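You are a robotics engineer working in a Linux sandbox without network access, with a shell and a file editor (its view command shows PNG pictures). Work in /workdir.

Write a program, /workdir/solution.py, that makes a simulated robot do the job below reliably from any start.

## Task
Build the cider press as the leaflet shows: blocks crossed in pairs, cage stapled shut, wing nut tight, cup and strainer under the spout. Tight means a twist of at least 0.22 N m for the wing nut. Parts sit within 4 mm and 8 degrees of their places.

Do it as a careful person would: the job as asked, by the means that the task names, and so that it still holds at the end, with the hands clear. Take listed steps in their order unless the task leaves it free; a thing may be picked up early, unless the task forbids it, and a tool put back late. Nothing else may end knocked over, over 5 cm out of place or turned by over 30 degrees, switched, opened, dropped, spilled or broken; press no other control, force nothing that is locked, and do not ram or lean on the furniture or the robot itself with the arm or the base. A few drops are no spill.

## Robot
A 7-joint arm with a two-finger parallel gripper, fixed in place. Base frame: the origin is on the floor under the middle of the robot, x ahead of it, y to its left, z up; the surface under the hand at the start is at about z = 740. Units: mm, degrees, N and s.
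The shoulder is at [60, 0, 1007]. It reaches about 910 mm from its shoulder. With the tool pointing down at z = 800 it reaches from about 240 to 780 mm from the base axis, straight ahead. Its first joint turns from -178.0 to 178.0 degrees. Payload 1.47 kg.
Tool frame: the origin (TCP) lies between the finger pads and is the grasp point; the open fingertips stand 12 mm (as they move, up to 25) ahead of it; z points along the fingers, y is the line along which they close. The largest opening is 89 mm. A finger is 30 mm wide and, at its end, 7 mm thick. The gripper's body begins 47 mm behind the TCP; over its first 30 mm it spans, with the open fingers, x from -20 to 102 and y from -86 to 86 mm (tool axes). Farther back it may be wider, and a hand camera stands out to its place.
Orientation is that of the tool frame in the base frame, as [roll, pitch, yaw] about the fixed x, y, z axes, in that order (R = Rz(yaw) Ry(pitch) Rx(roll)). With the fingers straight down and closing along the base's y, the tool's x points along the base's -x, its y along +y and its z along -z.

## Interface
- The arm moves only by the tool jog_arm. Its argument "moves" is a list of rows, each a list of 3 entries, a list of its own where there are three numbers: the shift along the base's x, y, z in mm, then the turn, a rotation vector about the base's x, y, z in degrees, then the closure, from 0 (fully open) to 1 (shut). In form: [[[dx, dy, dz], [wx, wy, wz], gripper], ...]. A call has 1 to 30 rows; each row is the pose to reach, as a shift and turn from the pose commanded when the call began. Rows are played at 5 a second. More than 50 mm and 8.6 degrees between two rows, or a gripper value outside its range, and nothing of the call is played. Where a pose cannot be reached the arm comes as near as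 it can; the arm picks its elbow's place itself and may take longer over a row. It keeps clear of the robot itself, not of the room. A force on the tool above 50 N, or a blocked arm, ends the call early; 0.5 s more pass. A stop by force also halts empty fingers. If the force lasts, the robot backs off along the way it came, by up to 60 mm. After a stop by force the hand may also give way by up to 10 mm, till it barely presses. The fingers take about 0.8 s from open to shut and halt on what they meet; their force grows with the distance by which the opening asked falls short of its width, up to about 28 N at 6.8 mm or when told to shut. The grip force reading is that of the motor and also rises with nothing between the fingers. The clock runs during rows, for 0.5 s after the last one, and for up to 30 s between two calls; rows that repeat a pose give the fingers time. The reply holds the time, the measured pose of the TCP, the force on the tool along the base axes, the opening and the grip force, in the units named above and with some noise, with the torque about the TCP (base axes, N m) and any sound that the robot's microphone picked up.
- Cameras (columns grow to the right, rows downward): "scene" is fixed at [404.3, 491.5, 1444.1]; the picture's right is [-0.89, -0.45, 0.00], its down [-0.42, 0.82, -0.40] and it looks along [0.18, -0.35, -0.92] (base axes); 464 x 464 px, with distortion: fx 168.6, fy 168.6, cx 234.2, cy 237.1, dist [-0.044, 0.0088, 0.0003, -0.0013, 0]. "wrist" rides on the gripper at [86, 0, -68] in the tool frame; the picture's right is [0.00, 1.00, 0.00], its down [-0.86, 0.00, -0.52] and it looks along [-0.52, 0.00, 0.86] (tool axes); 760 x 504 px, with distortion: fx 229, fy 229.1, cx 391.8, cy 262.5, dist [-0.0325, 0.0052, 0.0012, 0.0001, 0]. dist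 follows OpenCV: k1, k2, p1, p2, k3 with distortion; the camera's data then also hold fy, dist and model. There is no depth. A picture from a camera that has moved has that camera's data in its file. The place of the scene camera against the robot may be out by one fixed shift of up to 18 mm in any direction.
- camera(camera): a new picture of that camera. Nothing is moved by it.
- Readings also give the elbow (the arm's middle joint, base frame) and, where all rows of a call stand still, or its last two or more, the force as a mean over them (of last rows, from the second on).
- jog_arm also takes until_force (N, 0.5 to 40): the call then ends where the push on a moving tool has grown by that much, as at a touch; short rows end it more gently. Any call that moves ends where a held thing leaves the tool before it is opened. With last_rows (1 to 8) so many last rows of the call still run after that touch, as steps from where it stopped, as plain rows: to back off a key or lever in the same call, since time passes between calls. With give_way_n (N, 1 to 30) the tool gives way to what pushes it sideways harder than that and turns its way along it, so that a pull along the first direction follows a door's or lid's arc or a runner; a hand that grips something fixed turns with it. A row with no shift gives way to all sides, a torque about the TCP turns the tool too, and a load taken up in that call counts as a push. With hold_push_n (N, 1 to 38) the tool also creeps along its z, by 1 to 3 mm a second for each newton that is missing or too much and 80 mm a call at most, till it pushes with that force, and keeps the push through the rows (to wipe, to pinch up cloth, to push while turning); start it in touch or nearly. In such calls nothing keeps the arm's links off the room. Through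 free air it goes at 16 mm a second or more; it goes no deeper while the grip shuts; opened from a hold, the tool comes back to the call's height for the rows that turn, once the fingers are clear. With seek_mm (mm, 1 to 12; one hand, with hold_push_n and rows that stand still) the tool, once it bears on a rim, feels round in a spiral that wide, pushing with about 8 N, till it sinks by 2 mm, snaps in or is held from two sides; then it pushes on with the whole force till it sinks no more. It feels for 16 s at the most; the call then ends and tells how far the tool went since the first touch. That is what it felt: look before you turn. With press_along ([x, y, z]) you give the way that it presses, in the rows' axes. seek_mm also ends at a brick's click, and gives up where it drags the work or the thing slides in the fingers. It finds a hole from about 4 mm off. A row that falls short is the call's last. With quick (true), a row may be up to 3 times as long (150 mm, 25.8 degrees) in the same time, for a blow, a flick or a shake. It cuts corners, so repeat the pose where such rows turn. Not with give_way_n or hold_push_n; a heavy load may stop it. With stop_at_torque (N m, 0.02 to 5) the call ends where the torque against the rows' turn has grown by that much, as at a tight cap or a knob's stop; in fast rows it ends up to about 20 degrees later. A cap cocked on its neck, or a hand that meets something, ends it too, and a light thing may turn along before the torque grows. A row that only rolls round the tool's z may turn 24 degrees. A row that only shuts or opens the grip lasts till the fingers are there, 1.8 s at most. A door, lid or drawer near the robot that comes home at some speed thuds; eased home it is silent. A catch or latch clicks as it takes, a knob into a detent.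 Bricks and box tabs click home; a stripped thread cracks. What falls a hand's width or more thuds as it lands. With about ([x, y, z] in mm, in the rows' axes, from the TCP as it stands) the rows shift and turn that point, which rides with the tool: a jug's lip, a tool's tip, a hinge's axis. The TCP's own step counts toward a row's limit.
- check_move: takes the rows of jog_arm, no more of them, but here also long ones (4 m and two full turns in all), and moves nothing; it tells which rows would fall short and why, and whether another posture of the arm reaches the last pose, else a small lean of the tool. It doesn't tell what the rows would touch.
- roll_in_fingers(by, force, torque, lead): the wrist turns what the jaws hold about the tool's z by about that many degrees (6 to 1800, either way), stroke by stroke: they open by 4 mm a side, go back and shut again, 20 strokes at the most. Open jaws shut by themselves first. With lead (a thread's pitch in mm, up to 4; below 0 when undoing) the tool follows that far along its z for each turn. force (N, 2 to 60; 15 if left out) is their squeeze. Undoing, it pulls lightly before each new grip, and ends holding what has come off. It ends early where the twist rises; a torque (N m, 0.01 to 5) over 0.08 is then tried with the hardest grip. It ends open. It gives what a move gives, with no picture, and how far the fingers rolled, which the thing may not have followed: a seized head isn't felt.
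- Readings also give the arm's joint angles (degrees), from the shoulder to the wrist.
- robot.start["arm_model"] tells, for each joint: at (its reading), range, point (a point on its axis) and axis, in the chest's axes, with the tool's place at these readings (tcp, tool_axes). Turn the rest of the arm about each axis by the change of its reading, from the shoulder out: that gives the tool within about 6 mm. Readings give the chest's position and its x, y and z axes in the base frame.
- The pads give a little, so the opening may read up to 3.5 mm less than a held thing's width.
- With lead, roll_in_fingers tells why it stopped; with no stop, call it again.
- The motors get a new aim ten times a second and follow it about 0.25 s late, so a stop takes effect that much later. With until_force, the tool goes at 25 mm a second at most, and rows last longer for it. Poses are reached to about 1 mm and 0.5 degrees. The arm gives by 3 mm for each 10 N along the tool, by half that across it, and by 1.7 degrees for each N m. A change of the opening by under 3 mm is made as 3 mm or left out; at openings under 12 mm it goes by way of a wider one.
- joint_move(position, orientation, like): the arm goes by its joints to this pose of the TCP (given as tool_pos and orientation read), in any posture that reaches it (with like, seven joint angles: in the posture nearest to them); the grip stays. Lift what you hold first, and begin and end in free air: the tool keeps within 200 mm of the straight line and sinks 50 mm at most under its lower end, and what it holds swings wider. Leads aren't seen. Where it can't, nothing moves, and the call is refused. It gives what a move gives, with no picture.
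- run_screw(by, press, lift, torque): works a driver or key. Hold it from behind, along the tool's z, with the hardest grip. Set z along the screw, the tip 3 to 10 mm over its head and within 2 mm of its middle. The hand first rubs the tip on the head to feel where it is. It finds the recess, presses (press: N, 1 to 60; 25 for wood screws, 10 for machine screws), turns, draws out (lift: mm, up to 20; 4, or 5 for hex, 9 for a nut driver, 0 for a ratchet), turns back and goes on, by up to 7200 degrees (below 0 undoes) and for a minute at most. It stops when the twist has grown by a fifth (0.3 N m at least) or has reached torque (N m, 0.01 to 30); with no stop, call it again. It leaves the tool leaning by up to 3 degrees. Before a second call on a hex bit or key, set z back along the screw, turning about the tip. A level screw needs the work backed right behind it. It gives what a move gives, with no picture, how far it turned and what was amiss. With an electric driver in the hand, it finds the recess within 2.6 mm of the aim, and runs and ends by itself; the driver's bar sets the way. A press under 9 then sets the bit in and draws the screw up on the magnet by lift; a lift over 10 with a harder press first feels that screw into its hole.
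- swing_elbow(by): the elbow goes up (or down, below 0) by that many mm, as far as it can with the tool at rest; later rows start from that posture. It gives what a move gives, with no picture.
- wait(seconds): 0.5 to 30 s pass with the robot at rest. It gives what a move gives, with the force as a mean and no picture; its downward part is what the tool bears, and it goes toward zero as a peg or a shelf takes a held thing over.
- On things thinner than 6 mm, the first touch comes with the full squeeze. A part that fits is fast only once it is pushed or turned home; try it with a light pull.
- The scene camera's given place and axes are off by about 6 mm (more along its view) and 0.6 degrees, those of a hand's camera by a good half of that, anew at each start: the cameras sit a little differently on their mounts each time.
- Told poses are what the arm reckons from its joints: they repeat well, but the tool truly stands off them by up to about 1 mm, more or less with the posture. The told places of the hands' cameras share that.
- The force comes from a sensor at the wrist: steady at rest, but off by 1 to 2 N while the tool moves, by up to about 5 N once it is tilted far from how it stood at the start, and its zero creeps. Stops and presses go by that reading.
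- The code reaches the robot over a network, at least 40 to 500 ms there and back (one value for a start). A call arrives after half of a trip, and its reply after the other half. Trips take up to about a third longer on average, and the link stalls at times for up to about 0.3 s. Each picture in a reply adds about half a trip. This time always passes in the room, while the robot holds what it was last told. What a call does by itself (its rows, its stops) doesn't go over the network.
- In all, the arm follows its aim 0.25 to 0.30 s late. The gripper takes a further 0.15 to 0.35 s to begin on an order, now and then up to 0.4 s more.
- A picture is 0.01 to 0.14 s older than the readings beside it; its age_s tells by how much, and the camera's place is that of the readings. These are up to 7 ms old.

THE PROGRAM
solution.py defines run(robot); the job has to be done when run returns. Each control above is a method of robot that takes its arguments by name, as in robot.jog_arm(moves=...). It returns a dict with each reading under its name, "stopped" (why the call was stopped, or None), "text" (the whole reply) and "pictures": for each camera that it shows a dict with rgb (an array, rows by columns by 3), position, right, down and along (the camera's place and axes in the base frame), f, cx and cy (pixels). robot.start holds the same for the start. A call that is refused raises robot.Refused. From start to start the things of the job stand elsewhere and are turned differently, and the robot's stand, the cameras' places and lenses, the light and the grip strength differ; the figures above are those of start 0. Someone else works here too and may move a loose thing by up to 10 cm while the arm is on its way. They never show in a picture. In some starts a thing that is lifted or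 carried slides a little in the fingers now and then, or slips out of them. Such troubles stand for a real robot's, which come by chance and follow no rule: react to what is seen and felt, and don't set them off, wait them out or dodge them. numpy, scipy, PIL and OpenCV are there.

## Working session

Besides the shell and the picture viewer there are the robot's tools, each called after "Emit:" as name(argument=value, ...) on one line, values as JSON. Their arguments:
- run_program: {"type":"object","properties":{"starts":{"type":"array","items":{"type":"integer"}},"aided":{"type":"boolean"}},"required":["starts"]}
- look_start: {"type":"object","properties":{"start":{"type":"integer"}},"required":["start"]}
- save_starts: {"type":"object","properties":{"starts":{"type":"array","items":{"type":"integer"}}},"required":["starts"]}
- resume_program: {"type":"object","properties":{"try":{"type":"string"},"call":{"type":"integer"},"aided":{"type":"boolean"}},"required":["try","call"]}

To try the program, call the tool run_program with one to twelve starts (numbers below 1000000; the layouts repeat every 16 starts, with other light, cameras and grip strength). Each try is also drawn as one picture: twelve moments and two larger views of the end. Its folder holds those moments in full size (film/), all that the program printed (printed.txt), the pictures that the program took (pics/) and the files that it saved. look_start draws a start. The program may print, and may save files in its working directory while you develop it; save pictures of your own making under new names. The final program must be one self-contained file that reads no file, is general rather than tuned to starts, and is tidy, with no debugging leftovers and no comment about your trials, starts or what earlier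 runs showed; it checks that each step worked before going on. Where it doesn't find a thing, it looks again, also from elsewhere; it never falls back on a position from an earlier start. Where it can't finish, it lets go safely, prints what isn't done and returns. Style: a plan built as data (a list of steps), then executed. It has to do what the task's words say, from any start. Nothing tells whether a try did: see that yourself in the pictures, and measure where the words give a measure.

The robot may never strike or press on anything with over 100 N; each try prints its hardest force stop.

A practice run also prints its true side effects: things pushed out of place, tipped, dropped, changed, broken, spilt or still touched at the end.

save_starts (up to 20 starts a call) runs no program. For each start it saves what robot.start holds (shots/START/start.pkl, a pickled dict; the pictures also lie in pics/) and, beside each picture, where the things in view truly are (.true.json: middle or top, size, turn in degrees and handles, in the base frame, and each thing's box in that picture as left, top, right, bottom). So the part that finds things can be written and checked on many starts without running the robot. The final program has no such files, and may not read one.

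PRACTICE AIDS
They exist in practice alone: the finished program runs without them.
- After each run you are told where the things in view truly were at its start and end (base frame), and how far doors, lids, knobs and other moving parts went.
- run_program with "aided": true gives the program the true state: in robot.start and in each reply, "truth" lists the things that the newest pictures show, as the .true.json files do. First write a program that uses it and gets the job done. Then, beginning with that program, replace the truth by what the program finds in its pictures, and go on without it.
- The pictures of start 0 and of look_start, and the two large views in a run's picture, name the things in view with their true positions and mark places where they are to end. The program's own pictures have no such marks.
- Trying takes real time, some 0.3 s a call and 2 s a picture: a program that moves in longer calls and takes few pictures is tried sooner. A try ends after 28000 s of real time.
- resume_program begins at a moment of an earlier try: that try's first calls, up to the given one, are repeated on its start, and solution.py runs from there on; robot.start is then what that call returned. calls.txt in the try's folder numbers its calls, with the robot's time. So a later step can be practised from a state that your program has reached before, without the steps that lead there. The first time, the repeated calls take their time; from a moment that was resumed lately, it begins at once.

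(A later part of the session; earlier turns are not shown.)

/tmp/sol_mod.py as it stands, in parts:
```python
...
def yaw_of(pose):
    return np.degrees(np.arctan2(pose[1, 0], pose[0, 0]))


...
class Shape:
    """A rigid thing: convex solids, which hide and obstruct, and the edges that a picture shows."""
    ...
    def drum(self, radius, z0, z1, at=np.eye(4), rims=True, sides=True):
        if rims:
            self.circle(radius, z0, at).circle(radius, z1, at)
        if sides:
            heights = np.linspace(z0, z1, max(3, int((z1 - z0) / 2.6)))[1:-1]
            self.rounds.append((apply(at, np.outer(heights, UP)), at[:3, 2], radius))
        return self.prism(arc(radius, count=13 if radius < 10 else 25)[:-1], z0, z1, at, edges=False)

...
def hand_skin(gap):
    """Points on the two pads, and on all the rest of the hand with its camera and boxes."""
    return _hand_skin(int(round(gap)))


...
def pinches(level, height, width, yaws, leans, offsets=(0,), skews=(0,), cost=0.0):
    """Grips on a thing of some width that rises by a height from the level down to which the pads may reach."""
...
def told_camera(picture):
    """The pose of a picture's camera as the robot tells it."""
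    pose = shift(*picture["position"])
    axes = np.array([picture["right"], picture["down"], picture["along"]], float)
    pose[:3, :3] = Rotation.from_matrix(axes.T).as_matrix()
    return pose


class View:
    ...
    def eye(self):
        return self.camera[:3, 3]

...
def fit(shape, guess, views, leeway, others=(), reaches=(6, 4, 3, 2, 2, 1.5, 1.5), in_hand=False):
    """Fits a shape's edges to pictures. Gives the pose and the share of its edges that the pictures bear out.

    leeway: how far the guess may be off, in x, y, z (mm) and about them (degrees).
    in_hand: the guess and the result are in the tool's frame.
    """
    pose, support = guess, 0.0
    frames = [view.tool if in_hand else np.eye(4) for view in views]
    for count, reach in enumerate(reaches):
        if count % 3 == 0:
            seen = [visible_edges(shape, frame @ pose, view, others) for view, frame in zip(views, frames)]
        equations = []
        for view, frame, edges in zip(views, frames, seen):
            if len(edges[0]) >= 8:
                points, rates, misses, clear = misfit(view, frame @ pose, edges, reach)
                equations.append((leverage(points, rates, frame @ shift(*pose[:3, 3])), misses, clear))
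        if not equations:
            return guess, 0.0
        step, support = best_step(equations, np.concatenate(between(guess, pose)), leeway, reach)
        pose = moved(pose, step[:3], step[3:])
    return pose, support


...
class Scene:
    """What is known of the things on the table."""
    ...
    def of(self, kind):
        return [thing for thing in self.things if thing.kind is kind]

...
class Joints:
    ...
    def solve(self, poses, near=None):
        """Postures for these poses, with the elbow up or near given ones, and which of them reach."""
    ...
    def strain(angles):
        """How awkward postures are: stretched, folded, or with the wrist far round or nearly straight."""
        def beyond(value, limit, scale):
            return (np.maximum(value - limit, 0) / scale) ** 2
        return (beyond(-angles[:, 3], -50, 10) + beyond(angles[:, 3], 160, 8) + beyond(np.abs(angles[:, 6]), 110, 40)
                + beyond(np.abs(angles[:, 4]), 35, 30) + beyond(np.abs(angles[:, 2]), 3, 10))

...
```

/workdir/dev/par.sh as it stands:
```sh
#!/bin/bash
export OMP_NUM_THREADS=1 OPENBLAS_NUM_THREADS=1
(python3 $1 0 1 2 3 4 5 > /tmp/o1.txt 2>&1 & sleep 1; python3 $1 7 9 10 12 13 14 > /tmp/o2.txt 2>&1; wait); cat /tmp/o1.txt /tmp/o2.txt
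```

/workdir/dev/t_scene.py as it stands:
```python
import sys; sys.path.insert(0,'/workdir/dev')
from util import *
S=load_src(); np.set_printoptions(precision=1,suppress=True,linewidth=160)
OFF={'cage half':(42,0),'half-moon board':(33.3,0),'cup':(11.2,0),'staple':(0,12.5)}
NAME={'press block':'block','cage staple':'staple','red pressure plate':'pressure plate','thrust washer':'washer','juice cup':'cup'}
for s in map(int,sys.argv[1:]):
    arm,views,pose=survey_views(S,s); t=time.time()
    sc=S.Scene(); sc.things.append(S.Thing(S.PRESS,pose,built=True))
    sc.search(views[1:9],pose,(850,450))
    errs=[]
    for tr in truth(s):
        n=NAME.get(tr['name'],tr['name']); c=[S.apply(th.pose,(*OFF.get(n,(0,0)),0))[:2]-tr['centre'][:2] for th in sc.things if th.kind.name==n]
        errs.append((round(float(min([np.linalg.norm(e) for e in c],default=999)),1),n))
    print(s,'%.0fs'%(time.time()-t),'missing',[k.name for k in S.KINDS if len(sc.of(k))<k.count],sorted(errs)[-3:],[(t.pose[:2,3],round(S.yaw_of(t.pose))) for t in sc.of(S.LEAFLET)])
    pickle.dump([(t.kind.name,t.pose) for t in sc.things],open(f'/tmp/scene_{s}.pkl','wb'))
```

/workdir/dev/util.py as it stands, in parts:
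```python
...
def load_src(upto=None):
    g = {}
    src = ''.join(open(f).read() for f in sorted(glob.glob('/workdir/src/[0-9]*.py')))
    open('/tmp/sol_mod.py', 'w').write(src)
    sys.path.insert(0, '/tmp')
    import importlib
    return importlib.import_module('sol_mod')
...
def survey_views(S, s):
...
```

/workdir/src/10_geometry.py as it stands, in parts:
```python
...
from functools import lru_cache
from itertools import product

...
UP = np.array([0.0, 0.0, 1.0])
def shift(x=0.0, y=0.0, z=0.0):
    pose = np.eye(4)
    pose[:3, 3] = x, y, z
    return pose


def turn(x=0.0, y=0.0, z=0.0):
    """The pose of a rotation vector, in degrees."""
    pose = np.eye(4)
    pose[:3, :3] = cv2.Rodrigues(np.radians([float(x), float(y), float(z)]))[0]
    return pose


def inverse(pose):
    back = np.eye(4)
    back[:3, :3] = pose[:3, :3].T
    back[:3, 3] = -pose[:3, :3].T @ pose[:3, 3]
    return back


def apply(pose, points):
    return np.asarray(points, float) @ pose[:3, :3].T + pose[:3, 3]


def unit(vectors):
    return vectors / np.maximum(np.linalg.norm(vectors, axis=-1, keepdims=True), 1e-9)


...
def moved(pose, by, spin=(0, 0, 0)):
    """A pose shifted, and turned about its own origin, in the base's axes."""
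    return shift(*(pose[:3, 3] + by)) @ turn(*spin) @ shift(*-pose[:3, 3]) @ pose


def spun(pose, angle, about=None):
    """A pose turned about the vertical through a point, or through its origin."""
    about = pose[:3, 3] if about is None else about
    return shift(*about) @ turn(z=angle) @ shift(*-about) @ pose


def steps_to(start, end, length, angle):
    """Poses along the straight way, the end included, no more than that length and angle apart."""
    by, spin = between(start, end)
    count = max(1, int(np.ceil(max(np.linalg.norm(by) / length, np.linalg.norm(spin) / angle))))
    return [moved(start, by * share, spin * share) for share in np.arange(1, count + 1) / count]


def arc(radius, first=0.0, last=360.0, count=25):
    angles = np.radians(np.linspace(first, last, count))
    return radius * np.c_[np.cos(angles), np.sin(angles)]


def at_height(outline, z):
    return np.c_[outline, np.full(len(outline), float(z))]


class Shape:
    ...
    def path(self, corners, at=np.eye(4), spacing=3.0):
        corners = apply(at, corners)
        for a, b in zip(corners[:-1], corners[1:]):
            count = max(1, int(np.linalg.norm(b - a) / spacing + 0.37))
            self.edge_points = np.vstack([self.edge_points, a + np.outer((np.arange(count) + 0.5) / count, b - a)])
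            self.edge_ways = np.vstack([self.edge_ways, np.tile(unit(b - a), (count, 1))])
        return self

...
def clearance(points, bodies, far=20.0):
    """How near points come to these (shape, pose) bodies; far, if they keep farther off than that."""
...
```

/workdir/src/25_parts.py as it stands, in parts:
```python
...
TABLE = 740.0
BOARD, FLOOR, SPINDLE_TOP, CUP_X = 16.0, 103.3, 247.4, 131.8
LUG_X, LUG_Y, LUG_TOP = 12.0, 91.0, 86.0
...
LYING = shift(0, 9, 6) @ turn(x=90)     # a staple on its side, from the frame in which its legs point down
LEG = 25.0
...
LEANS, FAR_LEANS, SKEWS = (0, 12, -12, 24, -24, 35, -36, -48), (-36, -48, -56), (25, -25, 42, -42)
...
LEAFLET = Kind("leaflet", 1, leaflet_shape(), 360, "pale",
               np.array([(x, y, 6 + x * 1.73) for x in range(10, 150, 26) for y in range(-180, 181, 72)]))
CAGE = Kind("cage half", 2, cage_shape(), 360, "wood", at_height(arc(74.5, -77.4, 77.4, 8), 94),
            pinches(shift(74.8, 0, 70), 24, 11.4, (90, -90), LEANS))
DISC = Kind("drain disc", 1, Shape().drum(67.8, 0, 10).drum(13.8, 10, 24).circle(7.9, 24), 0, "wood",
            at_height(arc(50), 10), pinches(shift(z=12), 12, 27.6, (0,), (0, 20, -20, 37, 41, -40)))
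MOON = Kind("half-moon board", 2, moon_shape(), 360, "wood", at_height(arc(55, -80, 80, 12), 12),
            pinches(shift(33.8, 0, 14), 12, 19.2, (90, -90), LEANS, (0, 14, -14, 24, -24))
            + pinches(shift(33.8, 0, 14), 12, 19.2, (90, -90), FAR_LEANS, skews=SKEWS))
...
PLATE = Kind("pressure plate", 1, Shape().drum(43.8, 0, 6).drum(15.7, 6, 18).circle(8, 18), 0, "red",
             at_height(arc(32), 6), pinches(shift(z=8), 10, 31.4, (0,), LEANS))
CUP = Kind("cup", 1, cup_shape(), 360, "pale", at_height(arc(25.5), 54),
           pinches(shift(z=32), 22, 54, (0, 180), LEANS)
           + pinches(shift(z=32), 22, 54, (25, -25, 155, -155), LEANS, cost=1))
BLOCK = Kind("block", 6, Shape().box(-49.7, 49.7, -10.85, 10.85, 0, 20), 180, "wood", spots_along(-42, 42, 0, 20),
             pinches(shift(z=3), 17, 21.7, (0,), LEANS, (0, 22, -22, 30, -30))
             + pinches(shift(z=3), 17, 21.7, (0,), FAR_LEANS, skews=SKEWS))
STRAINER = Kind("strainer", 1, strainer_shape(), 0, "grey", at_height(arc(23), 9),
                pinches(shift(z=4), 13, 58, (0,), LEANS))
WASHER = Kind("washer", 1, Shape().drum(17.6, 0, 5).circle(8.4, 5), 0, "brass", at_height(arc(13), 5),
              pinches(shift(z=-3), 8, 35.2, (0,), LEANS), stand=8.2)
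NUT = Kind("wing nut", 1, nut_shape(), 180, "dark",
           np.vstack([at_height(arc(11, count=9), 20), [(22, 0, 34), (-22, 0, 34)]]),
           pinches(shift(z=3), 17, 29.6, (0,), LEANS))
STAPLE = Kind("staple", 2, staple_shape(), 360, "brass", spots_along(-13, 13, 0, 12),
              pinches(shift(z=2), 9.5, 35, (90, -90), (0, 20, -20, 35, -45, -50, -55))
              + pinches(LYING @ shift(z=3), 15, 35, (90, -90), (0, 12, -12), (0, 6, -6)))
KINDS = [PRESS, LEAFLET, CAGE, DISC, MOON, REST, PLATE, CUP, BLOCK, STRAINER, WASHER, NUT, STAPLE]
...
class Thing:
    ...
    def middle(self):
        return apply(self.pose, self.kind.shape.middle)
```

```bash
cd /workdir && sed -i 's/for x in range(10, 150, 26) for y in range(-180, 181, 72)/for x in range(10, 71, 15) for y in range(-180, 181, 60)/' src/25_parts.py && cat > src/50_plan.py <<'EOF'


# ------------------------------------------------------------ planning moves

SAFE_HEIGHT = TABLE + SPINDLE_TOP + 65     # what swings across the table keeps above this
STANDOFF = 45.0                            # the last look at a thing or its place is from this far above


@dataclass(eq=False)
class Place:
    """Where a thing is to go.

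    supports: the things that fix the place; find: gives its pose from theirs.
    period: the turn about the vertical that leaves the thing as good as before.
    approach: offsets, in the place's axes, by which the thing comes in; drop: how far above it is let go.
    """
    supports: list
    find: object
    period: float
    approach: tuple = ((0, 0, STANDOFF),)
    drop: float = 0.0
    lying: np.ndarray = field(default_factory=shift)
    most_lean: float = 90.0

    def pose(self, angle):
        return self.find() @ turn(z=angle) @ inverse(self.lying)

    def way(self, angle, grip):
        """The tool's poses by which it brings a thing here, last the one in which it lets go."""
        contact = moved(self.pose(angle) @ grip, self.drop * UP)
        return [moved(contact, self.find()[:3, :3] @ offset) for offset in self.approach] + [contact]


@dataclass(eq=False)
class Visit:
    """A way of the tool from high up to a thing or a place, and the posture at its start."""
    way: list
    angle: float
    cost: float
    hover: np.ndarray = None
    posture: np.ndarray = None


@dataclass(eq=False)
class Transfer:
    grip: Grip
    take: Visit
    put: Visit
    place: Place

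    @property
    def cost(self):
        return self.grip.cost + self.take.cost + self.put.cost


def angles_of(period):
    return np.arange(0.0, 360.0, period or 30.0)


def way_to_grip(pose, grip):
    contact = spun(pose @ grip.pose, grip.skew, apply(pose, grip.point))
    return [moved(contact, STANDOFF * UP), contact]


def penalty(room, least, ample):
    return np.inf if room < least else 4 * (max(ample - room, 0) / (ample - least)) ** 2


class Planner:
    """Chooses grips and ways that the arm can follow without touching anything."""

    def __init__(self, joints, scene, fixed_camera):
        self.joints, self.scene, self.fixed_camera = joints, scene, np.array(fixed_camera, float)

    def hand_cost(self, pose, gap, bodies):
        pads, rest = (apply(pose, points) for points in hand_skin(gap))
        if pads[:, 2].min() < TABLE + 1:
            return np.inf
        return max(penalty(min(clearance(rest, bodies, 12), rest[:, 2].min() - TABLE), 3, 12),
                   penalty(clearance(pads, bodies, 4), 1, 4))

    def arm_cost(self, postures, bodies):
        links = self.joints.links(postures).reshape(-1, 3)
        return (self.joints.strain(postures).max() + penalty(clearance(links, bodies, 90), 60, 90)
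                + penalty(np.linalg.norm(links - self.fixed_camera, axis=1).min(), 115, 170))

    def hovers(self, near, hang):
        """Poses at a safe height from which the tool may come down to this one, drawn in by more and more."""
        out = (near[:3, 3] - 247 * near[:3, 2] - self.joints.shoulder) * (1, 1, 0)
        reach, rise = np.linalg.norm(out), max(SAFE_HEIGHT + hang - near[2, 3], 0)
        return [moved(near, unit(out) * (radius - reach) + rise * UP)
                for radius in sorted({np.clip(reach, 240, most) for most in (540, 450, 360)}, reverse=True)]

    def complete(self, visit, posture, thing, grip, gap):
        """Gives a visit its start on high and its whole cost; the cost is infinite where it can't be made."""
        bodies, load = self.scene.bodies(thing), apply(inverse(grip.pose), thing.kind.shape.corners)
        contact, near, cost = visit.way[-1], visit.way[0], 0.0
        for pose in [*steps_to(near, visit.way[1], 20, 90), *visit.way[2:], near][::-1]:
            cost = max(cost, self.hand_cost(pose, gap, bodies))
            if cost == np.inf:
                break
        visit.cost = np.inf
        hang = max(25.0, contact[2, 3] - apply(contact, load)[:, 2].min())
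        for hover in self.hovers(near, hang) if cost < np.inf else []:
            climb = steps_to(near, hover, 50, 90)
            postures, reached = self.joints.solve([contact, near, *climb], [posture] * (len(climb) + 2))
            total = cost + self.arm_cost(postures, bodies) if reached.all() else np.inf
            for pose in climb[:-1]:
                if total < visit.cost:
                    total += self.hand_cost(pose, gap, bodies) / 4
                    total += penalty(clearance(apply(pose, load), bodies, 10), 3, 10) / 4
            if total < visit.cost:
                visit.cost, visit.hover, visit.posture = total, hover, postures[-1]
            if visit.cost < cost + self.joints.strain(postures).max() + 0.5:
                break
        return visit

    def offers(self, grips, angles, way_of):
        """For each grip the visits whose last pose the arm reaches, with their postures, the easiest first."""
        ways = [(grip, angle, way_of(grip, angle)) for grip in grips for angle in angles]
        postures, reached = self.joints.solve([way[-1] for _, _, way in ways])
        strains, offers = self.joints.strain(postures), {grip: [] for grip in grips}
        for index in np.argsort(strains):
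            grip, angle, way = ways[index]
            if reached[index]:
                offers[grip].append((Visit(way, angle, strains[index]), postures[index]))
        return offers

    def best_visit(self, offers, thing, grip, gap):
        best = Visit([], 0.0, np.inf)
        for visit, posture in offers:
            if visit.cost < best.cost:
                best = min(best, self.complete(visit, posture, thing, grip, gap), key=lambda visit: visit.cost)
        return best

    def takes(self, thing, pose, grips):
        """A function that gives a grip's best visit to a thing, and the least that each grip's may cost."""
        offers = self.offers(grips, angles_of(thing.kind.period),
                             lambda grip, angle: way_to_grip(pose @ turn(z=angle), grip))
        return (lru_cache(None)(lambda grip: self.best_visit(offers[grip], thing, grip, grip.opening)),
                {grip: found[0][0].cost if found else np.inf for grip, found in offers.items()})

    def puts(self, thing, place, grips):
        """The same for visits to a place."""
        offers = self.offers(grips, angles_of(place.period), lambda grip, angle: place.way(angle, grip.pose))
        for grip, found in offers.items():
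            if found and -found[0][0].way[-1][2, 2] < np.cos(np.radians(place.most_lean)):
                found.clear()
        return (lru_cache(None)(lambda grip: self.best_visit(offers[grip], thing, grip, grip.release)),
                {grip: found[0][0].cost if found else np.inf for grip, found in offers.items()})

    @staticmethod
    def cheapest(takes, puts, place, limit=np.inf):
        """The cheapest transfer by one grip, or None if there is none under the limit."""
        (take, take_least), (put, put_least), best = takes, puts, None
        least = {grip: grip.cost + take_least[grip] + put_least[grip] for grip in take_least if grip in put_least}
        for grip in sorted(least, key=least.get):
            if least[grip] >= limit:
                break
            if grip.cost + take_least[grip] + put(grip).cost < limit:
                transfer = Transfer(grip, take(grip), put(grip), place)
                if transfer.cost < limit:
                    best, limit = transfer, transfer.cost
        return best

    def free_spots(self, thing):
        """The roomiest spots within easy reach, amid the things on the table."""
        bodies, shape = self.scene.bodies(thing), thing.kind.shape
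        spots = np.vstack([arc(radius, count=73) for radius in (380, 450, 520, 590)]) + self.joints.shoulder[:2]
        spots = at_height(spots[(spots @ self.scene.outline[:, :2].T + self.scene.outline[:, 2] < -40).all(1)], TABLE)
        room = np.array([clearance(spot + np.outer((5, 50, 100), UP), bodies, 160) for spot in spots])
        merit = room - np.linalg.norm(spots - thing.pose[:3, 3], axis=1) / 10
        chosen = []
        for index in np.argsort(-merit):
            if room[index] > np.linalg.norm(shape.half[:2]) + 15 and all(
                    np.linalg.norm(spots[index] - spot) > 90 for spot in chosen):
                chosen.append(spots[index])
        return chosen[:4]

    def transfer(self, thing, places):
        """The next transfer that brings a thing toward one of these places: straight there, or to a better spot."""
        kind = thing.kind
        takes = self.takes(thing, thing.pose, kind.grips)
        puts = {place: self.puts(thing, place, [grip for grip in kind.grips if not grip.skew]) for place in places}

        def onward(takes, limit):
            found = (self.cheapest(takes, puts[place], place, limit) for place in places)
            return min(filter(None, found), key=lambda transfer: transfer.cost, default=None)

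        best = onward(takes, np.inf)
        limit = best.cost - 7 if best else np.inf
        first_grips = first_few(kind.grips, lambda grip: grip.cost + takes[1][grip], lambda grip: takes[0](grip).cost, limit)
        last_grips = [grip for put, least in puts.values() for grip in
                      first_few(least, lambda grip: grip.cost + least[grip], lambda grip: put(grip).cost, limit)]
        for spot in self.free_spots(thing) if first_grips and last_grips else []:
            for angle in np.arange(0, kind.period or 1, 30):
                pose = shift(*spot) @ turn(z=angle) @ shift(*-kind.shape.middle[:2])
                second = onward(self.takes(thing, pose, last_grips), limit)
                place = Place([], lambda pose=pose: pose, kind.period)
                first = second and self.cheapest(takes, self.puts(thing, place, first_grips), place, limit - second.cost)
                if first:
                    best, limit = first, first.cost + second.cost
        return best


def first_few(grips, least, cost, limit, count=5):
    """The first few grips, by their least cost, whose whole cost is under a limit."""
    grips = [grip for grip in sorted(grips, key=least) if least(grip) < limit]
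    return list(islice((grip for grip in grips if grip.cost + cost(grip) < min(limit, least(grip) + 6)), count))
EOF
sed -i 's/from itertools import product/from itertools import islice, product/' src/10_geometry.py
cat > src/55_steps.py <<'EOF'


# ------------------------------------------------------------------ the plan

@dataclass(eq=False)
class Step:
    """One part and its place in the press's frame. Offsets of the approach are in the part's own axes."""
    name: str
    kind: Kind
    pose: np.ndarray
    period: float
    approach: tuple = ((0, 0, STANDOFF),)


def over_spindle(height):
    return ((0, 0, SPINDLE_TOP + 12 - height),)


PLAN = [
    Step("drain disc", DISC, shift(z=FLOOR), 0, over_spindle(FLOOR)),
    *(Step(f"half-moon board {number}", MOON, turn(z=angle) @ shift(0.5, 0, FLOOR + 10), 360, ((4, 0, 35), (4, 0, 3)))
      for number, angle in ((1, 180), (2, 0))),
    *(Step(f"block {2 * layer + number}", BLOCK, turn(z=90 * layer) @ shift(0, y, FLOOR + 36 + 20 * layer), 180, ((0, 0, 28),))
      for layer in range(3) for number, y in ((1, 28), (2, -28))),
    *(Step(f"cage half {number}", CAGE, turn(z=angle) @ shift(z=FLOOR), 360, ((5, 0, 110), (5, 0, 3), (0, 0, 3)))
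      for number, angle in ((1, 180), (2, 0))),
    *(Step(f"staple {number}", STAPLE, shift(0, y, FLOOR + LUG_TOP), 180, ((0, 0, LEG + 12),))
      for number, y in ((1, LUG_Y), (2, -LUG_Y))),
    Step("pressure plate", PLATE, shift(z=FLOOR + 96), 0, over_spindle(FLOOR + 96)),
    Step("washer", WASHER, shift(z=FLOOR + 114), 0, over_spindle(FLOOR + 114)),
    Step("wing nut", NUT, shift(z=FLOOR + 119), 0, over_spindle(FLOOR + 119)),
    Step("cup", CUP, shift(CUP_X, 0, BOARD), 360, ((32, 0, 40), (32, 0, 12), (2, 0, 12), (2, 0, 2))),
    Step("strainer", STRAINER, shift(CUP_X, 0, BOARD + 47), 0, ((32, 0, 30), (32, 0, 12), (0, 0, 12))),
]
EOF
cat > dev/t_plan.py <<'EOF'
import sys; sys.path.insert(0,'/workdir/dev')
from util import *
from scipy.spatial import ConvexHull
S=load_src(); np.set_printoptions(precision=0,suppress=True,linewidth=160)
K={k.name:k for k in S.KINDS}
def lean(p): return np.degrees(np.arcsin(p[2,0]))*-1
for s in map(int,sys.argv[1:]):
    arm,views,press=survey_views(S,s)
    sc=S.Scene(); sc.things=[S.Thing(K[n],p,built=n in('press','leaflet')) for n,p in pickle.load(open(f'/tmp/scene_{s}.pkl','rb'))]
    sc.outline=ConvexHull(np.vstack([S.apply(t.pose,t.kind.shape.corners)[:,:2] for t in sc.things])).equations
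    pl=S.Planner(arm.joints,sc,arm.robot.start['pictures']['scene']['position']); out=[]; T=time.time()
    def go(th,places,name):
        for _ in range(3):
            tr=pl.transfer(th,places)
            if not tr: out.append(name+':NONE'); return False
            out.append('%s%s:%.0f(%.0f%s)'%(name,'' if tr.place in places else '*',tr.cost,lean(tr.take.way[-1]),',%d'%tr.grip.skew if tr.grip.skew else ''))
            th.pose=tr.place.pose(tr.put.angle)
            if tr.place in places: return True
    for st in S.PLAN:
        loose=sorted([t for t in sc.of(st.kind) if not t.built],key=lambda t:abs(np.hypot(t.middle[0]-60,t.middle[1])-480))
        if not loose: out.append(st.name+' missing'); continue
        th=loose[0]; nm=st.name.replace('half-moon board ','moon').replace('cage half ','cage').replace(' ','')[:7]
        if st.kind is S.STAPLE:
            r=sc.of(S.REST)[0]
            go(th,[S.Place([r],lambda x=x:r.pose@S.shift(x,0,S.REST_TOP)@S.turn(z=90),180,((0,0,23),),14,S.LYING) for x in(24,-24)],'rest')
        pc=S.Place([],lambda:press@st.pose,st.period,st.approach,lying=S.LYING if st.kind is S.STAPLE else np.eye(4),most_lean=1 if st.kind is S.NUT else 90)
        if not go(th,[pc],nm): th.pose=pc.pose(0)
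        th.built=True
    print(s,'%.0fs'%(time.time()-T),' '.join(out),flush=True)
EOF
dev/par.sh dev/t_scene.py | cut -c1-150; timeout 300 python3 dev/t_plan.py 0
```

```text
0 43s missing [] [(1.6, 'cage half'), (1.8, 'staple'), (2.2, 'cup')] [(array([ 676.7, -256.4]), 0)]
1 51s missing [] [(1.4, 'staple'), (1.6, 'washer'), (1.7, 'pressure plate')] [(array([ 615. , -456.5]), 1)]
2 50s missing [] [(1.7, 'half-moon board'), (1.9, 'staple'), (2.7, 'cage half')] [(array([ 704.6, -304.2]), 5)]
3 41s missing [] [(1.3, 'staple'), (1.5, 'pressure plate'), (1.5, 'washer')] [(array([ 620.9, -397.8]), 1)]
4 34s missing [] [(1.6, 'block'), (1.8, 'block'), (1.8, 'cup')] [(array([ 713.7, -375.2]), 0)]
5 33s missing ['leaflet'] [(2.6, 'block'), (3.0, 'block'), (3.4, 'block')] []
7 44s missing [] [(1.4, 'block'), (1.5, 'block'), (1.8, 'staple')] [(array([ 635.4, -286. ]), 0)]
9 52s missing [] [(3.4, 'half-moon board'), (3.5, 'block'), (3.8, 'block')] [(array([ 767.9, -340.2]), -1)]
10 44s missing [] [(1.5, 'staple'), (1.8, 'staple'), (1.8, 'washer')] [(array([ 633.8, -280.8]), 6)]
12 40s missing [] [(2.0, 'pressure plate'), (2.3, 'staple'), (2.5, 'washer')] [(array([916.1, 201.7]), 46)]
13 35s missing [] [(3.2, 'staple'), (3.3, 'block'), (3.3, 'half-moon board')] [(array([ 641.1, -328.1]), -8)]
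14 35s missing [] [(1.2, 'pressure plate'), (1.3, 'washer'), (1.5, 'cage half')] [(array([ 667.7, -416.4]), -1)]
0 15s draindi:2(41) moon1:3(12) moon2:2(-12) block1:1(12) block2:1(-12) block3:1(-12) block4:1(-12) block5:2(-24) block6:2(-12) cage1:4(0) cage2:4(-12) rest:8(-50) staple1:0(-0) rest:NONE staple2:NONE pressur:0(-0) washer:0(-0) wingnut:0(-0) cup:0(12) straine:0(12)
```

```bash
cd /workdir && dev/par.sh dev/t_plan.py
```

```text
0 16s draindi:2(41) moon1:3(12) moon2:2(-12) block1:1(12) block2:1(-12) block3:1(-12) block4:1(-12) block5:2(-24) block6:2(-12) cage1:4(0) cage2:4(-12) rest:8(-50) staple1:0(-0) rest:NONE staple2:NONE pressur:0(-0) washer:0(-0) wingnut:0(-0) cup:0(12) straine:0(12)
1 17s draindi:2(41) moon1:2(12) moon2:5(24) block1:1(12) block2:1(-12) block3:1(-12) block4:1(-12) block5:1(-12) block6:1(-12) cage1:3(-0) cage2:4(-0) rest:9(20) staple1:0(12) rest:NONE staple2:NONE pressur:0(-12) washer:0(-0) wingnut*:1(-24) wingnut:0(-0) cup*:8(0) cup:0(12) straine:0(12)
2 14s draindi:2(41) moon1:2(12) moon2*:8(-36,-42) moon2:2(12) block1:1(12) block2:1(12) block3:1(12) block4:1(-12) block5:1(-12) block6:1(-12) cage1:3(-0) cage2:4(0) rest:11(-50) staple1:0(12) rest:12(20) staple2:0(-12) pressur:0(-0) washer:0(-0) wingnut:0(0) cup:NONE straine:0(12)
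3 9s draindi:2(41) moon1:2(12) moon2*:0(0) moon2:2(12) block1:1(-12) block2:1(12) block3:1(-12) block4:2(-12) block5:2(-12) block6:1(-12) cage1:3(-0) cage2:3(0) rest:10(20) staple1:0(12) rest:6(-50) staple2:0(-0) pressur:0(-0) washer:0(0) wingnut:0(0) cup:0(12) straine:0(12)
4 13s draindi:2(41) moon1:2(12) moon2:2(-12) block1:1(12) block2:1(12) block3:1(-12) block4:1(-12) block5:1(-12) block6:4(35) cage1:3(0) cage2*:0(-0) cage2:3(-0) rest:7(-50) staple1:0(-0) rest:7(-55) staple2:0(-12) pressur:0(0) washer:0(-0) wingnut:0(-0) cup:2(12) straine:0(12)
5 8s draindi:2(41) moon1:3(12) moon2:2(12) block1:1(12) block2:1(12) block3:1(-12) block4:1(12) block5:1(12) block6:1(-12) cage1:3(-0) cage2:NONE rest:5(20) staple1:NONE rest:NONE staple2:NONE pressur:0(0) washer:0(-0) wingnut:NONE cup:0(12) straine:1(12)
7 20s draindi:2(41) moon1:3(12) moon2*:10(-48,42) moon2:2(12) block1:1(-12) block2:1(12) block3:1(-12) block4:1(-12) block5:1(-12) block6:1(-12) cage1:3(-0) cage2:3(0) rest:6(-55) staple1:0(-0) rest:10(20) staple2:0(-0) pressur:0(-0) washer:0(0) wingnut:0(-0) cup*:2(35) cup:0(12) straine:0(12)
9 14s draindi:2(41) moon1:2(12) moon2:2(-12) block1:1(12) block2:1(-12) block3:1(12) block4:1(12) block5:1(-12) block6*:7(-48,25) block6:1(-12) cage1:4(0) cage2:3(-0) rest:6(-50) staple1:0(-12) rest:9(20) staple2:0(-12) pressur:1(-24) washer:0(0) wingnut:NONE cup:0(12) straine:0(12)
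10 19s draindi:2(41) moon1:2(12) moon2:2(12) block1:1(12) block2:1(12) block3:1(-12) block4:1(-12) block5*:7(-36,-42) block5:1(12) block6:2(-24) cage1:3(-0) cage2:3(0) rest:10(-55) staple1:0(-0) rest:13(20) staple2:0(-12) pressur:0(0) washer:0(-0) wingnut:0(-0) cup:NONE straine:3(24)
12 9s draindi:2(41) moon1:3(-12) moon2:3(-24) block1:1(-12) block2:2(12) block3:1(-12) block4:2(-12) block5:1(-12) block6:2(-24) cage1:3(0) cage2:NONE rest:4(-50) staple1:NONE rest:NONE staple2:NONE pressur:2(-36) washer:0(-0) wingnut:0(0) cup:0(12) straine:0(12)
13 22s draindi:2(41) moon1:2(12) moon2:4(-12) block1:1(12) block2:1(12) block3:1(-12) block4:1(-12) block5*:7(-48,-25) block5:1(12) block6*:7(-48,-25) block6:1(-12) cage1:4(-0) cage2:6(-24) rest:6(-55) staple1:0(0) rest:NONE staple2:NONE pressur:0(-0) washer:0(-0) wingnut:0(0) cup:3(12) straine:0(12)
14 11s draindi:2(41) moon1:2(12) moon2:3(12) block1:1(12) block2:1(-12) block3:1(-12) block4:1(-12) block5:1(-12) block6:1(-12) cage1:3(0) cage2:3(0) rest:NONE staple1:NONE rest:6(-50) staple2:0(-0) pressur:0(0) washer:0(-0) wingnut:0(0) cup:NONE straine:0(12)
```

```bash
cd /workdir && python3 - <<'EOF'
s=open('src/50_plan.py').read()
s=s.replace('''        last_grips = [grip for put, least in puts.values() for grip in
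                      first_few(least, lambda grip: grip.cost + least[grip], lambda grip: put(grip).cost, limit)]
''','''        from_above = [grip for grip in kind.grips if not grip.skew and grip.pose[2, 2] < -0.5]
        last_grips = [grip for put, least in puts.values() for grip in
                      first_few(from_above, lambda grip: grip.cost + least[grip], lambda grip: put(grip).cost, limit)]
''')
open('src/50_plan.py','w').write(s)
s=open('dev/t_plan.py').read()
s=s.replace("14,S.LYING)","14,S.LYING,58)")
s=s.replace("if not tr: out.append(name+':NONE'); return False","""if not tr:
                out.append(name+':NONE')
                if os.environ.get('DBG'):
                    take,least=pl.takes(th,th.pose,th.kind.grips); put,pleast=pl.puts(th,places[0],th.kind.grips)
                    print(s,name,th.pose[:3,3],S.yaw_of(th.pose),'spots',pl.free_spots(th))
                    print(' '.join('[%d/%d %.0f %.0f|%.0f %.0f]'%(S.yaw_of(g.pose),lean(g.pose),least[g],take(g).cost,pleast[g],put(g).cost) for g in th.kind.grips[:16]))
                return False""")
open('dev/t_plan.py','w').write(s)
EOF
DBG=1 dev/par.sh dev/t_plan.py | grep -v draindi
```

```text
2 cup [308.  38. 740.] 16.05489559659552 spots [array([318., 368., 740.]), array([428., 367., 740.]), array([398., 483., 740.]), array([ 394., -399.,  740.])]
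[0/0 2 inf|0 inf] [0/12 0 inf|0 0] [0/-12 inf inf|0 inf] [0/24 0 inf|0 0] [0/-24 inf inf|0 inf] [0/35 0 inf|0 0] [0/-36 inf inf|1 inf] [0/-48 inf inf|1 inf] [180/0 inf inf|0 inf] [180/12 inf inf|0 inf] [180/-12 inf inf|0 inf] [180/24 inf inf|0 inf] [180/-24 inf inf|0 inf] [180/35 inf inf|0 inf] [180/-36 inf inf|1 2] [180/-48 inf inf|1 1]
5 cage2 [ 649. -272.  741.] 154.760395818255 spots [array([572.,  90., 740.]), array([434.,  66., 740.]), array([483., 154., 740.]), array([614., 202., 740.])]
[90/0 0 inf|0 3] [90/12 0 inf|0 3] [90/-12 0 inf|0 3] [90/24 0 inf|0 3] [90/-24 0 inf|0 3] [90/35 0 inf|0 3] [90/-36 0 inf|0 3] [90/-48 0 inf|2 inf] [-90/0 0 inf|1 4] [-90/12 0 inf|0 4] [-90/-12 0 inf|1 4] [-90/24 0 inf|0 3] [-90/-24 0 inf|1 4] [-90/35 0 inf|0 3] [-90/-36 0 inf|1 4] [-90/-48 0 inf|1 inf]
5 staple1 [ 562. -621.  782.] 89.61990241819359 spots [array([434.,  66., 740.]), array([572.,  90., 740.]), array([483., 154., 740.]), array([614., 202., 740.])]
[90/0 5 inf|12 inf] [90/20 inf inf|inf inf] [90/-20 3 inf|9 inf] [90/35 inf inf|inf inf] [90/-45 0 inf|2 inf] [90/-50 0 inf|1 inf] [90/-55 0 inf|0 inf] [-90/0 6 inf|13 inf] [-90/20 3 inf|10 inf] [-90/-20 inf inf|inf inf] [-90/35 1 inf|6 inf] [-90/-45 inf inf|inf inf] [-90/-50 inf inf|inf inf] [-90/-55 inf inf|inf inf] [45/-90 inf inf|0 inf] [45/-90 inf inf|0 0]
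5 rest [ 485. -675.  741.] -25.431979674690197 spots [array([434.,  66., 740.]), array([572.,  90., 740.]), array([483., 154., 740.]), array([389., 190., 740.])]
[90/0 inf inf|inf inf] [90/20 inf inf|inf inf] [90/-20 inf inf|inf inf] [90/35 inf inf|inf inf] [90/-45 inf inf|2 3] [90/-50 inf inf|inf inf] [90/-55 inf inf|inf inf] [-90/0 inf inf|inf inf] [-90/20 inf inf|inf inf] [-90/-20 inf inf|inf inf] [-90/35 inf inf|1 inf] [-90/-45 inf inf|inf inf] [-90/-50 inf inf|inf inf] [-90/-55 3 inf|inf inf] [45/-90 inf inf|inf inf] [45/-90 inf inf|inf inf]
5 staple2 [ 485. -675.  741.] -25.431979674690197 spots [array([434.,  66., 740.]), array([572.,  90., 740.]), array([483., 154., 740.]), array([389., 190., 740.])]
[90/0 inf inf|inf inf] [90/20 inf inf|inf inf] [90/-20 inf inf|0 6] [90/35 inf inf|inf inf] [90/-45 inf inf|0 1] [90/-50 inf inf|0 1] [90/-55 inf inf|0 0] [-90/0 inf inf|inf inf] [-90/20 inf inf|2 6] [-90/-20 inf inf|inf inf] [-90/35 inf inf|2 3] [-90/-45 inf inf|inf inf] [-90/-50 inf inf|inf inf] [-90/-55 3 inf|inf inf] [45/-90 inf inf|0 inf] [45/-90 inf inf|0 1]
5 wingnut [ 455. -732.  741.] 13.987701233916175 spots [array([ 355., -511.,  740.]), array([434.,  66., 740.]), array([572.,  90., 740.]), array([483., 154., 740.])]
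[0/0 inf inf|0 0] [0/12 inf inf|inf inf] [0/-12 inf inf|inf inf] [0/24 inf inf|inf inf] [0/-24 inf inf|inf inf] [0/35 inf inf|inf inf] [0/-36 inf inf|inf inf] [0/-48 inf inf|inf inf]
9 wingnut [ 386. -179.  740.] -75.65264061656644 spots [array([ 427., -368.,  740.]), array([510., 260., 740.]), array([405., 289., 740.]), array([512., 379., 740.])]
[0/0 0 inf|0 0] [0/12 0 inf|inf inf] [0/-12 0 inf|inf inf] [0/24 0 inf|inf inf] [0/-24 1 inf|inf inf] [0/35 0 inf|inf inf] [0/-36 2 inf|inf inf] [0/-48 2 inf|inf inf]
10 cup [266. 112. 740.] 176.59506400479125 spots [array([250., 408., 740.]), array([358., 426., 740.]), array([477., 417., 740.]), array([ 329., -269.,  740.])]
[0/0 5 inf|0 inf] [0/12 inf inf|0 0] [0/-12 2 inf|0 inf] [0/24 inf inf|0 0] [0/-24 2 inf|0 inf] [0/35 inf inf|0 0] [0/-36 inf inf|1 inf] [0/-48 inf inf|1 inf] [180/0 4 inf|0 inf] [180/12 1 inf|0 inf] [180/-12 inf inf|0 inf] [180/24 0 inf|0 inf] [180/-24 inf inf|0 inf] [180/35 0 inf|0 inf] [180/-36 inf inf|1 2] [180/-48 inf inf|1 1]
12 cage2 [551. 503. 739.] -57.76096935477834 spots [array([262., 554., 740.]), array([177., 435., 740.]), array([163., 581., 740.]), array([ 60., 520., 740.])]
[90/0 0 inf|0 3] [90/12 inf inf|0 3] [90/-12 0 inf|0 3] [90/24 inf inf|0 5] [90/-24 0 inf|0 3] [90/35 inf inf|1 inf] [90/-36 0 inf|0 3] [90/-48 0 inf|4 inf] [-90/0 inf inf|2 5] [-90/12 inf inf|2 5] [-90/-12 inf inf|inf inf] [-90/24 inf inf|1 5] [-90/-24 inf inf|inf inf] [-90/35 1 inf|0 4] [-90/-36 inf inf|inf inf] [-90/-48 inf inf|inf inf]
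12 staple1 [868. 134. 781.] 135.12812901853698 spots [array([238., 489., 740.]), array([138., 443., 740.]), array([163., 581., 740.]), array([ 60., 520., 740.])]
[90/0 9 inf|inf inf] [90/20 11 inf|inf inf] [90/-20 6 inf|inf inf] [90/35 inf inf|inf inf] [90/-45 1 inf|1 inf] [90/-50 0 inf|1 inf] [90/-55 0 inf|1 inf] [-90/0 9 inf|0 inf] [-90/20 6 inf|0 inf] [-90/-20 12 inf|inf inf] [-90/35 2 inf|0 inf] [-90/-45 inf inf|inf inf] [-90/-50 inf inf|inf inf] [-90/-55 inf inf|inf inf] [45/-90 inf inf|0 inf] [45/-90 inf inf|0 0]
12 rest [628. 370. 739.] -122.2026667382551 spots [array([238., 489., 740.]), array([138., 443., 740.]), array([163., 581., 740.]), array([ 60., 520., 740.])]
[90/0 0 inf|inf inf] [90/20 2 inf|inf inf] [90/-20 0 inf|inf inf] [90/35 inf inf|inf inf] [90/-45 1 inf|1 2] [90/-50 1 inf|0 1] [90/-55 1 inf|0 0] [-90/0 0 inf|inf inf] [-90/20 0 inf|inf inf] [-90/-20 2 inf|inf inf] [-90/35 0 inf|2 inf] [-90/-45 inf inf|inf inf] [-90/-50 inf inf|inf inf] [-90/-55 inf inf|inf inf] [45/-90 4 inf|inf inf] [45/-90 4 inf|inf inf]
12 staple2 [628. 370. 739.] -122.2026667382551 spots [array([238., 489., 740.]), array([138., 443., 740.]), array([163., 581., 740.]), array([ 60., 520., 740.])]
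[90/0 0 inf|inf inf] [90/20 2 inf|inf inf] [90/-20 0 inf|inf inf] [90/35 inf inf|inf inf] [90/-45 1 inf|0 2] [90/-50 1 inf|0 2] [90/-55 1 inf|0 2] [-90/0 0 inf|inf inf] [-90/20 0 inf|3 4] [-90/-20 2 inf|inf inf] [-90/35 0 inf|5 19] [-90/-45 inf inf|inf inf] [-90/-50 inf inf|inf inf] [-90/-55 inf inf|inf inf] [45/-90 4 inf|0 inf] [45/-90 4 inf|0 inf]
14 cup [247. -80. 741.] -165.8968507343041 spots [array([371., 218., 740.]), array([304., 291., 740.]), array([531., 220., 740.]), array([486., 298., 740.])]
[0/0 inf inf|0 inf] [0/12 inf inf|0 0] [0/-12 4 inf|0 inf] [0/24 inf inf|0 0] [0/-24 2 inf|0 inf] [0/35 inf inf|0 0] [0/-36 inf inf|1 inf] [0/-48 inf inf|2 inf] [180/0 inf inf|0 inf] [180/12 2 inf|0 inf] [180/-12 inf inf|0 inf] [180/24 0 inf|0 inf] [180/-24 inf inf|1 inf] [180/35 0 inf|1 inf] [180/-36 inf inf|1 2] [180/-48 inf inf|1 1]
```

```bash
cd /workdir && python3 - <<'EOF'
s=open('src/25_parts.py').read()
s=s.replace('''           + pinches(shift(z=32), 22, 54, (25, -25, 155, -155), LEANS, cost=1))''','''           + pinches(shift(z=32), 22, 54, (25, -25, 48, -48, 132, -132, 155, -155), LEANS, cost=1)
           + pinches(shift(z=47.5), 6.5, 54, (70, -70, 90, -90, 110, -110), LEANS, cost=4))''')
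s=s.replace('''           pinches(shift(z=3), 17, 29.6, (0,), LEANS))''','''           pinches(shift(z=3), 17, 29.6, (0,), LEANS) + pinches(shift(z=18.5), 14, 59, (90,), LEANS, cost=2)
           + pinches(shift(z=3), 17, 29.6, (20, -20), FAR_LEANS, cost=3))''')
s=s.replace('''              + pinches(LYING @ shift(z=3), 15, 35, (90, -90), (0, 12, -12), (0, 6, -6)))''','''              + pinches(shift(z=2), 9.5, 35, (90, -90), FAR_LEANS, skews=(20, -20))
              + pinches(shift(0, 12.7, 2), 9.5, 42.6, (0, 180), (0, 12, -12, -24, -36), cost=4)
              + pinches(LYING @ shift(z=3), 15, 35, (90, -90), (0, 12, -12, 24, -24, -36), (0, 6, -6))
              + pinches(LYING @ shift(z=10), 8, 11, (0, 180), (0, -12, -24, -36), cost=2))''')
open('src/25_parts.py','w').write(s)

s=open('src/50_plan.py').read()
a=s.index('    def hovers'); b=s.index('    def offers')
s=s[:a]+'''    def climbs(self, near, hang):
        """Ways from a pose up to a safe height: straight up for a part of it, then drawn in toward the shoulder."""
        out = (near[:3, 3] - 247 * near[:3, 2] - self.joints.shoulder) * (1, 1, 0)
        reach, rise = np.linalg.norm(out), max(SAFE_HEIGHT + hang - near[2, 3], 0) * UP
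        for radius in sorted({np.clip(reach, 240, most) for most in (540, 450, 360)}, reverse=True):
            for share in (0.25, 0.0, 0.6) if radius != reach else (0.0,):
                yield [near, moved(near, share * rise), moved(near, rise + unit(out) * (radius - reach))]

    def complete(self, visit, posture, thing, grip, gap):
        """Gives a visit its start on high and its whole cost; the cost is infinite where it can't be made."""
        bodies = self.scene.bodies(thing) + [self.pedestal]
        load = apply(inverse(grip.pose), thing.kind.shape.corners)
        contact, near, low = visit.way[-1], visit.way[0], 0.0
        visit.cost = np.inf
        for pose in [near, *steps_to(near, visit.way[1], 20, 90), *visit.way[2:]][::-1]:
            low = max(low, self.hand_cost(pose, gap, bodies))
            if low == np.inf:
                return visit
        for climb in self.climbs(near, max(25.0, contact[2, 3] - apply(contact, load)[:, 2].min())):
            poses = [pose for leg in zip(climb, climb[1:]) for pose in steps_to(*leg, 45, 90)]
            postures, reached = self.joints.solve([contact, near, *poses], [posture] * (len(poses) + 2))
            total, high = low + self.arm_cost(postures, bodies) if reached.all() else np.inf, 0.0
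            for pose in poses[:-1]:
                if total + high < visit.cost:
                    high = max(high, self.hand_cost(pose, gap, bodies) - low,
                               penalty(clearance(apply(pose, load), bodies, 15), 3, 15))
            if total + high < visit.cost:
                visit.cost, visit.climb, visit.posture = total + high, climb[1:], postures[-1]
            if visit.cost < low + self.joints.strain(posture[None])[0] + 1:
                break
        return visit

'''+s[b:]
s=s.replace('''    """A way of the tool from high up to a thing or a place, and the posture at its start."""''','''    """The tool's way down to a thing or a place, its climb from there to a safe height, and the posture up there."""''')
s=s.replace("    hover: np.ndarray = None\n","    climb: list = None\n")
s=s.replace('''np.array(fixed_camera, float)

''','''np.array(fixed_camera, float)
        self.pedestal = Shape().drum(80, -300, 90), shift(*joints.shoulder)

''')
open('src/50_plan.py','w').write(s)
EOF
DBG=1 dev/par.sh dev/t_plan.py | sed -E 's/block[1-6]:[12]\([-0-9]+\) //g' | cut -c1-700
```

```text
0 24s draindi:2(41) moon1:3(12) moon2:3(-12) cage1:4(0) cage2:3(0) rest:8(-50) staple1:1(-0) rest*:1(20) rest:5(-55) staple2:1(-12) pressur:0(-0) washer:0(-0) wingnut:0(-0) cup:0(12) straine:0(12)
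1 28s draindi:2(41) moon1:3(12) moon2:5(24) cage1:3(-0) cage2:4(-0) rest*:0(-0) rest:5(-55) staple1:1(-0) rest*:0(-0) rest:5(-55) staple2:0(-12) pressur:0(-12) washer:0(-0) wingnut*:1(35) wingnut:0(-0) cup*:2(24) cup:0(12) straine:0(12)
2 31s draindi:2(41) moon1:3(12) moon2*:8(-36,-42) moon2:3(-12) cage1:3(-0) cage2:4(0) rest:11(-50) staple1:0(12) rest*:1(20) rest:6(-55) staple2:1(-12) pressur:0(-0) washer:0(-0) wingnut:0(0) cup*:8(-48) cup:0(12) straine:0(12)
3 15s draindi:2(41) moon1:3(12) moon2*:0(0) moon2:3(12) cage1:3(-0) cage2:3(0) rest*:0(0) rest:5(-55) staple1:1(-0) rest:7(-50) staple2:1(-12) pressur:0(-0) washer:0(0) wingnut:0(0) cup:0(12) straine:0(12)
4 14s draindi:2(41) moon1:3(12) moon2:3(-12) block6:4(-36) cage1:3(0) cage2*:0(-0) cage2:3(-0) rest:7(-50) staple1:1(12) rest:7(-55) staple2:1(-12) pressur:0(0) washer:0(-0) wingnut:0(-0) cup:2(12) straine:0(12)
5 cage2 [ 649. -272.  741.] 154.760395818255 spots [array([572.,  90., 740.]), array([434.,  66., 740.]), array([483., 154., 740.]), array([614., 202., 740.])]
[90/0 0 inf|0 3] [90/12 0 inf|0 3] [90/-12 0 inf|0 3] [90/24 0 inf|0 3] [90/-24 0 inf|0 3] [90/35 0 inf|0 3] [90/-36 0 inf|0 3] [90/-48 0 inf|2 inf] [-90/0 0 inf|1 4] [-90/12 0 inf|0 4] [-90/-12 0 inf|1 4] [-90/24 0 inf|0 3] [-90/-24 0 inf|1 4] [-90/35 0 inf|0 3] [-90/-36 0 inf|1 4] [-90/-48 0 inf|1 inf]
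5 20s draindi:2(41) moon1:4(12) moon2:3(12) cage1:3(-0) cage2:NONE rest:6(-45) staple1:3(-36) rest*:6(-36,20) rest:4(-50) staple2:3(-36) pressur:0(0) washer:0(-12) wingnut*:3(-36) wingnut:0(-0) cup:0(12) straine:2(35)
7 35s draindi:2(41) moon1:3(12) moon2*:10(-48,42) moon2:3(12) cage1:3(-0) cage2:3(0) rest:6(-55) staple1:1(-0) rest*:0(-0) rest:5(-55) staple2:1(-12) pressur:0(-0) washer:0(0) wingnut:0(-0) cup*:2(35) cup:0(12) straine:0(12)
9 20s draindi:2(41) moon1:3(12) moon2:3(-12) block6*:7(-48,25) cage1:4(0) cage2:3(-0) rest:6(-50) staple1:1(12) rest*:0(0) rest:4(-55) staple2:1(-12) pressur:1(-24) washer:0(0) wingnut:3(0) cup:0(12) straine:0(12)
10 cup [266. 112. 740.] 176.59506400479125 spots [array([250., 408., 740.]), array([358., 426., 740.]), array([477., 417., 740.]), array([ 329., -269.,  740.])]
[0/0 5 inf|0 inf] [0/12 inf inf|0 0] [0/-12 2 inf|0 inf] [0/24 inf inf|0 0] [0/-24 2 inf|0 inf] [0/35 inf inf|0 0] [0/-36 inf inf|1 inf] [0/-48 inf inf|1 inf] [180/0 4 inf|0 inf] [180/12 1 inf|0 inf] [180/-12 inf inf|0 inf] [180/24 0 inf|0 inf] [180/-24 inf inf|0 inf] [180/35 0 inf|0 inf] [180/-36 inf inf|1 2] [180/-48 inf inf|1 1]
10 28s draindi:2(41) moon1:3(12) moon2:3(12) block5*:7(-36,-42) cage1:3(-0) cage2:3(0) rest:10(-55) staple1:1(-0) rest*:0(0) rest:7(-55) staple2:1(-12) pressur:0(0) washer:0(-0) wingnut:0(-0) cup:NONE straine:10(-36)
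12 cage2 [551. 503. 739.] -57.76096935477834 spots [array([262., 554., 740.]), array([177., 435., 740.]), array([163., 581., 740.]), array([ 60., 520., 740.])]
[90/0 0 inf|0 3] [90/12 inf inf|0 3] [90/-12 0 inf|0 3] [90/24 inf inf|0 5] [90/-24 0 inf|0 3] [90/35 inf inf|1 inf] [90/-36 0 inf|0 3] [90/-48 0 inf|4 inf] [-90/0 inf inf|2 5] [-90/12 inf inf|2 5] [-90/-12 inf inf|inf inf] [-90/24 inf inf|1 5] [-90/-24 inf inf|inf inf] [-90/35 1 inf|0 4] [-90/-36 inf inf|inf inf] [-90/-48 inf inf|inf inf]
12 rest [628. 370. 739.] -122.2026667382551 spots [array([238., 489., 740.]), array([138., 443., 740.]), array([163., 581., 740.]), array([ 60., 520., 740.])]
[90/0 0 inf|inf inf] [90/20 2 inf|inf inf] [90/-20 0 inf|inf inf] [90/35 inf inf|inf inf] [90/-45 1 inf|1 2] [90/-50 1 inf|0 1] [90/-55 1 inf|0 0] [-90/0 0 inf|inf inf] [-90/20 0 inf|inf inf] [-90/-20 2 inf|inf inf] [-90/35 0 inf|2 inf] [-90/-45 inf inf|inf inf] [-90/-50 inf inf|inf inf] [-90/-55 inf inf|inf inf] [90/-36 1 inf|2 inf] [90/-36 0 inf|2 inf]
12 staple2 [628. 370. 739.] -122.2026667382551 spots [array([238., 489., 740.]), array([138., 443., 740.]), array([163., 581., 740.]), array([ 60., 520., 740.])]
[90/0 0 inf|inf inf] [90/20 2 inf|inf inf] [90/-20 0 inf|inf inf] [90/35 inf inf|inf inf] [90/-45 1 inf|0 4] [90/-50 1 inf|0 3] [90/-55 1 inf|0 2] [-90/0 0 inf|inf inf] [-90/20 0 inf|3 inf] [-90/-20 2 inf|inf inf] [-90/35 0 inf|5 inf] [-90/-45 inf inf|inf inf] [-90/-50 inf inf|inf inf] [-90/-55 inf inf|inf inf] [90/-36 1 inf|0 inf] [90/-36 0 inf|0 inf]
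12 14s draindi:2(41) moon1:3(12) moon2:3(-24) cage1:3(0) cage2:NONE rest:4(-50) staple1:2(-36) rest:NONE staple2:NONE pressur:2(-36) washer:0(-0) wingnut:0(0) cup:0(12) straine:0(12)
13 28s draindi:2(41) moon1:3(12) moon2:6(-12) block5*:7(-48,-25) block6*:7(-48,-25) cage1:4(-0) cage2:9(-24) rest:6(-55) staple1:1(0) rest*:0(0) rest:5(-55) staple2:1(-12) pressur:0(-0) washer:0(-0) wingnut:0(0) cup:7(12) straine:0(12)
14 23s draindi:2(41) moon1:3(12) moon2:3(12) cage1:3(0) cage2:3(0) rest*:0(-20) rest:5(-55) staple1:1(-0) rest:6(-50) staple2:0(-12) pressur:0(0) washer:0(-12) wingnut:0(0) cup*:7(-48) cup:0(12) straine:0(12)
```

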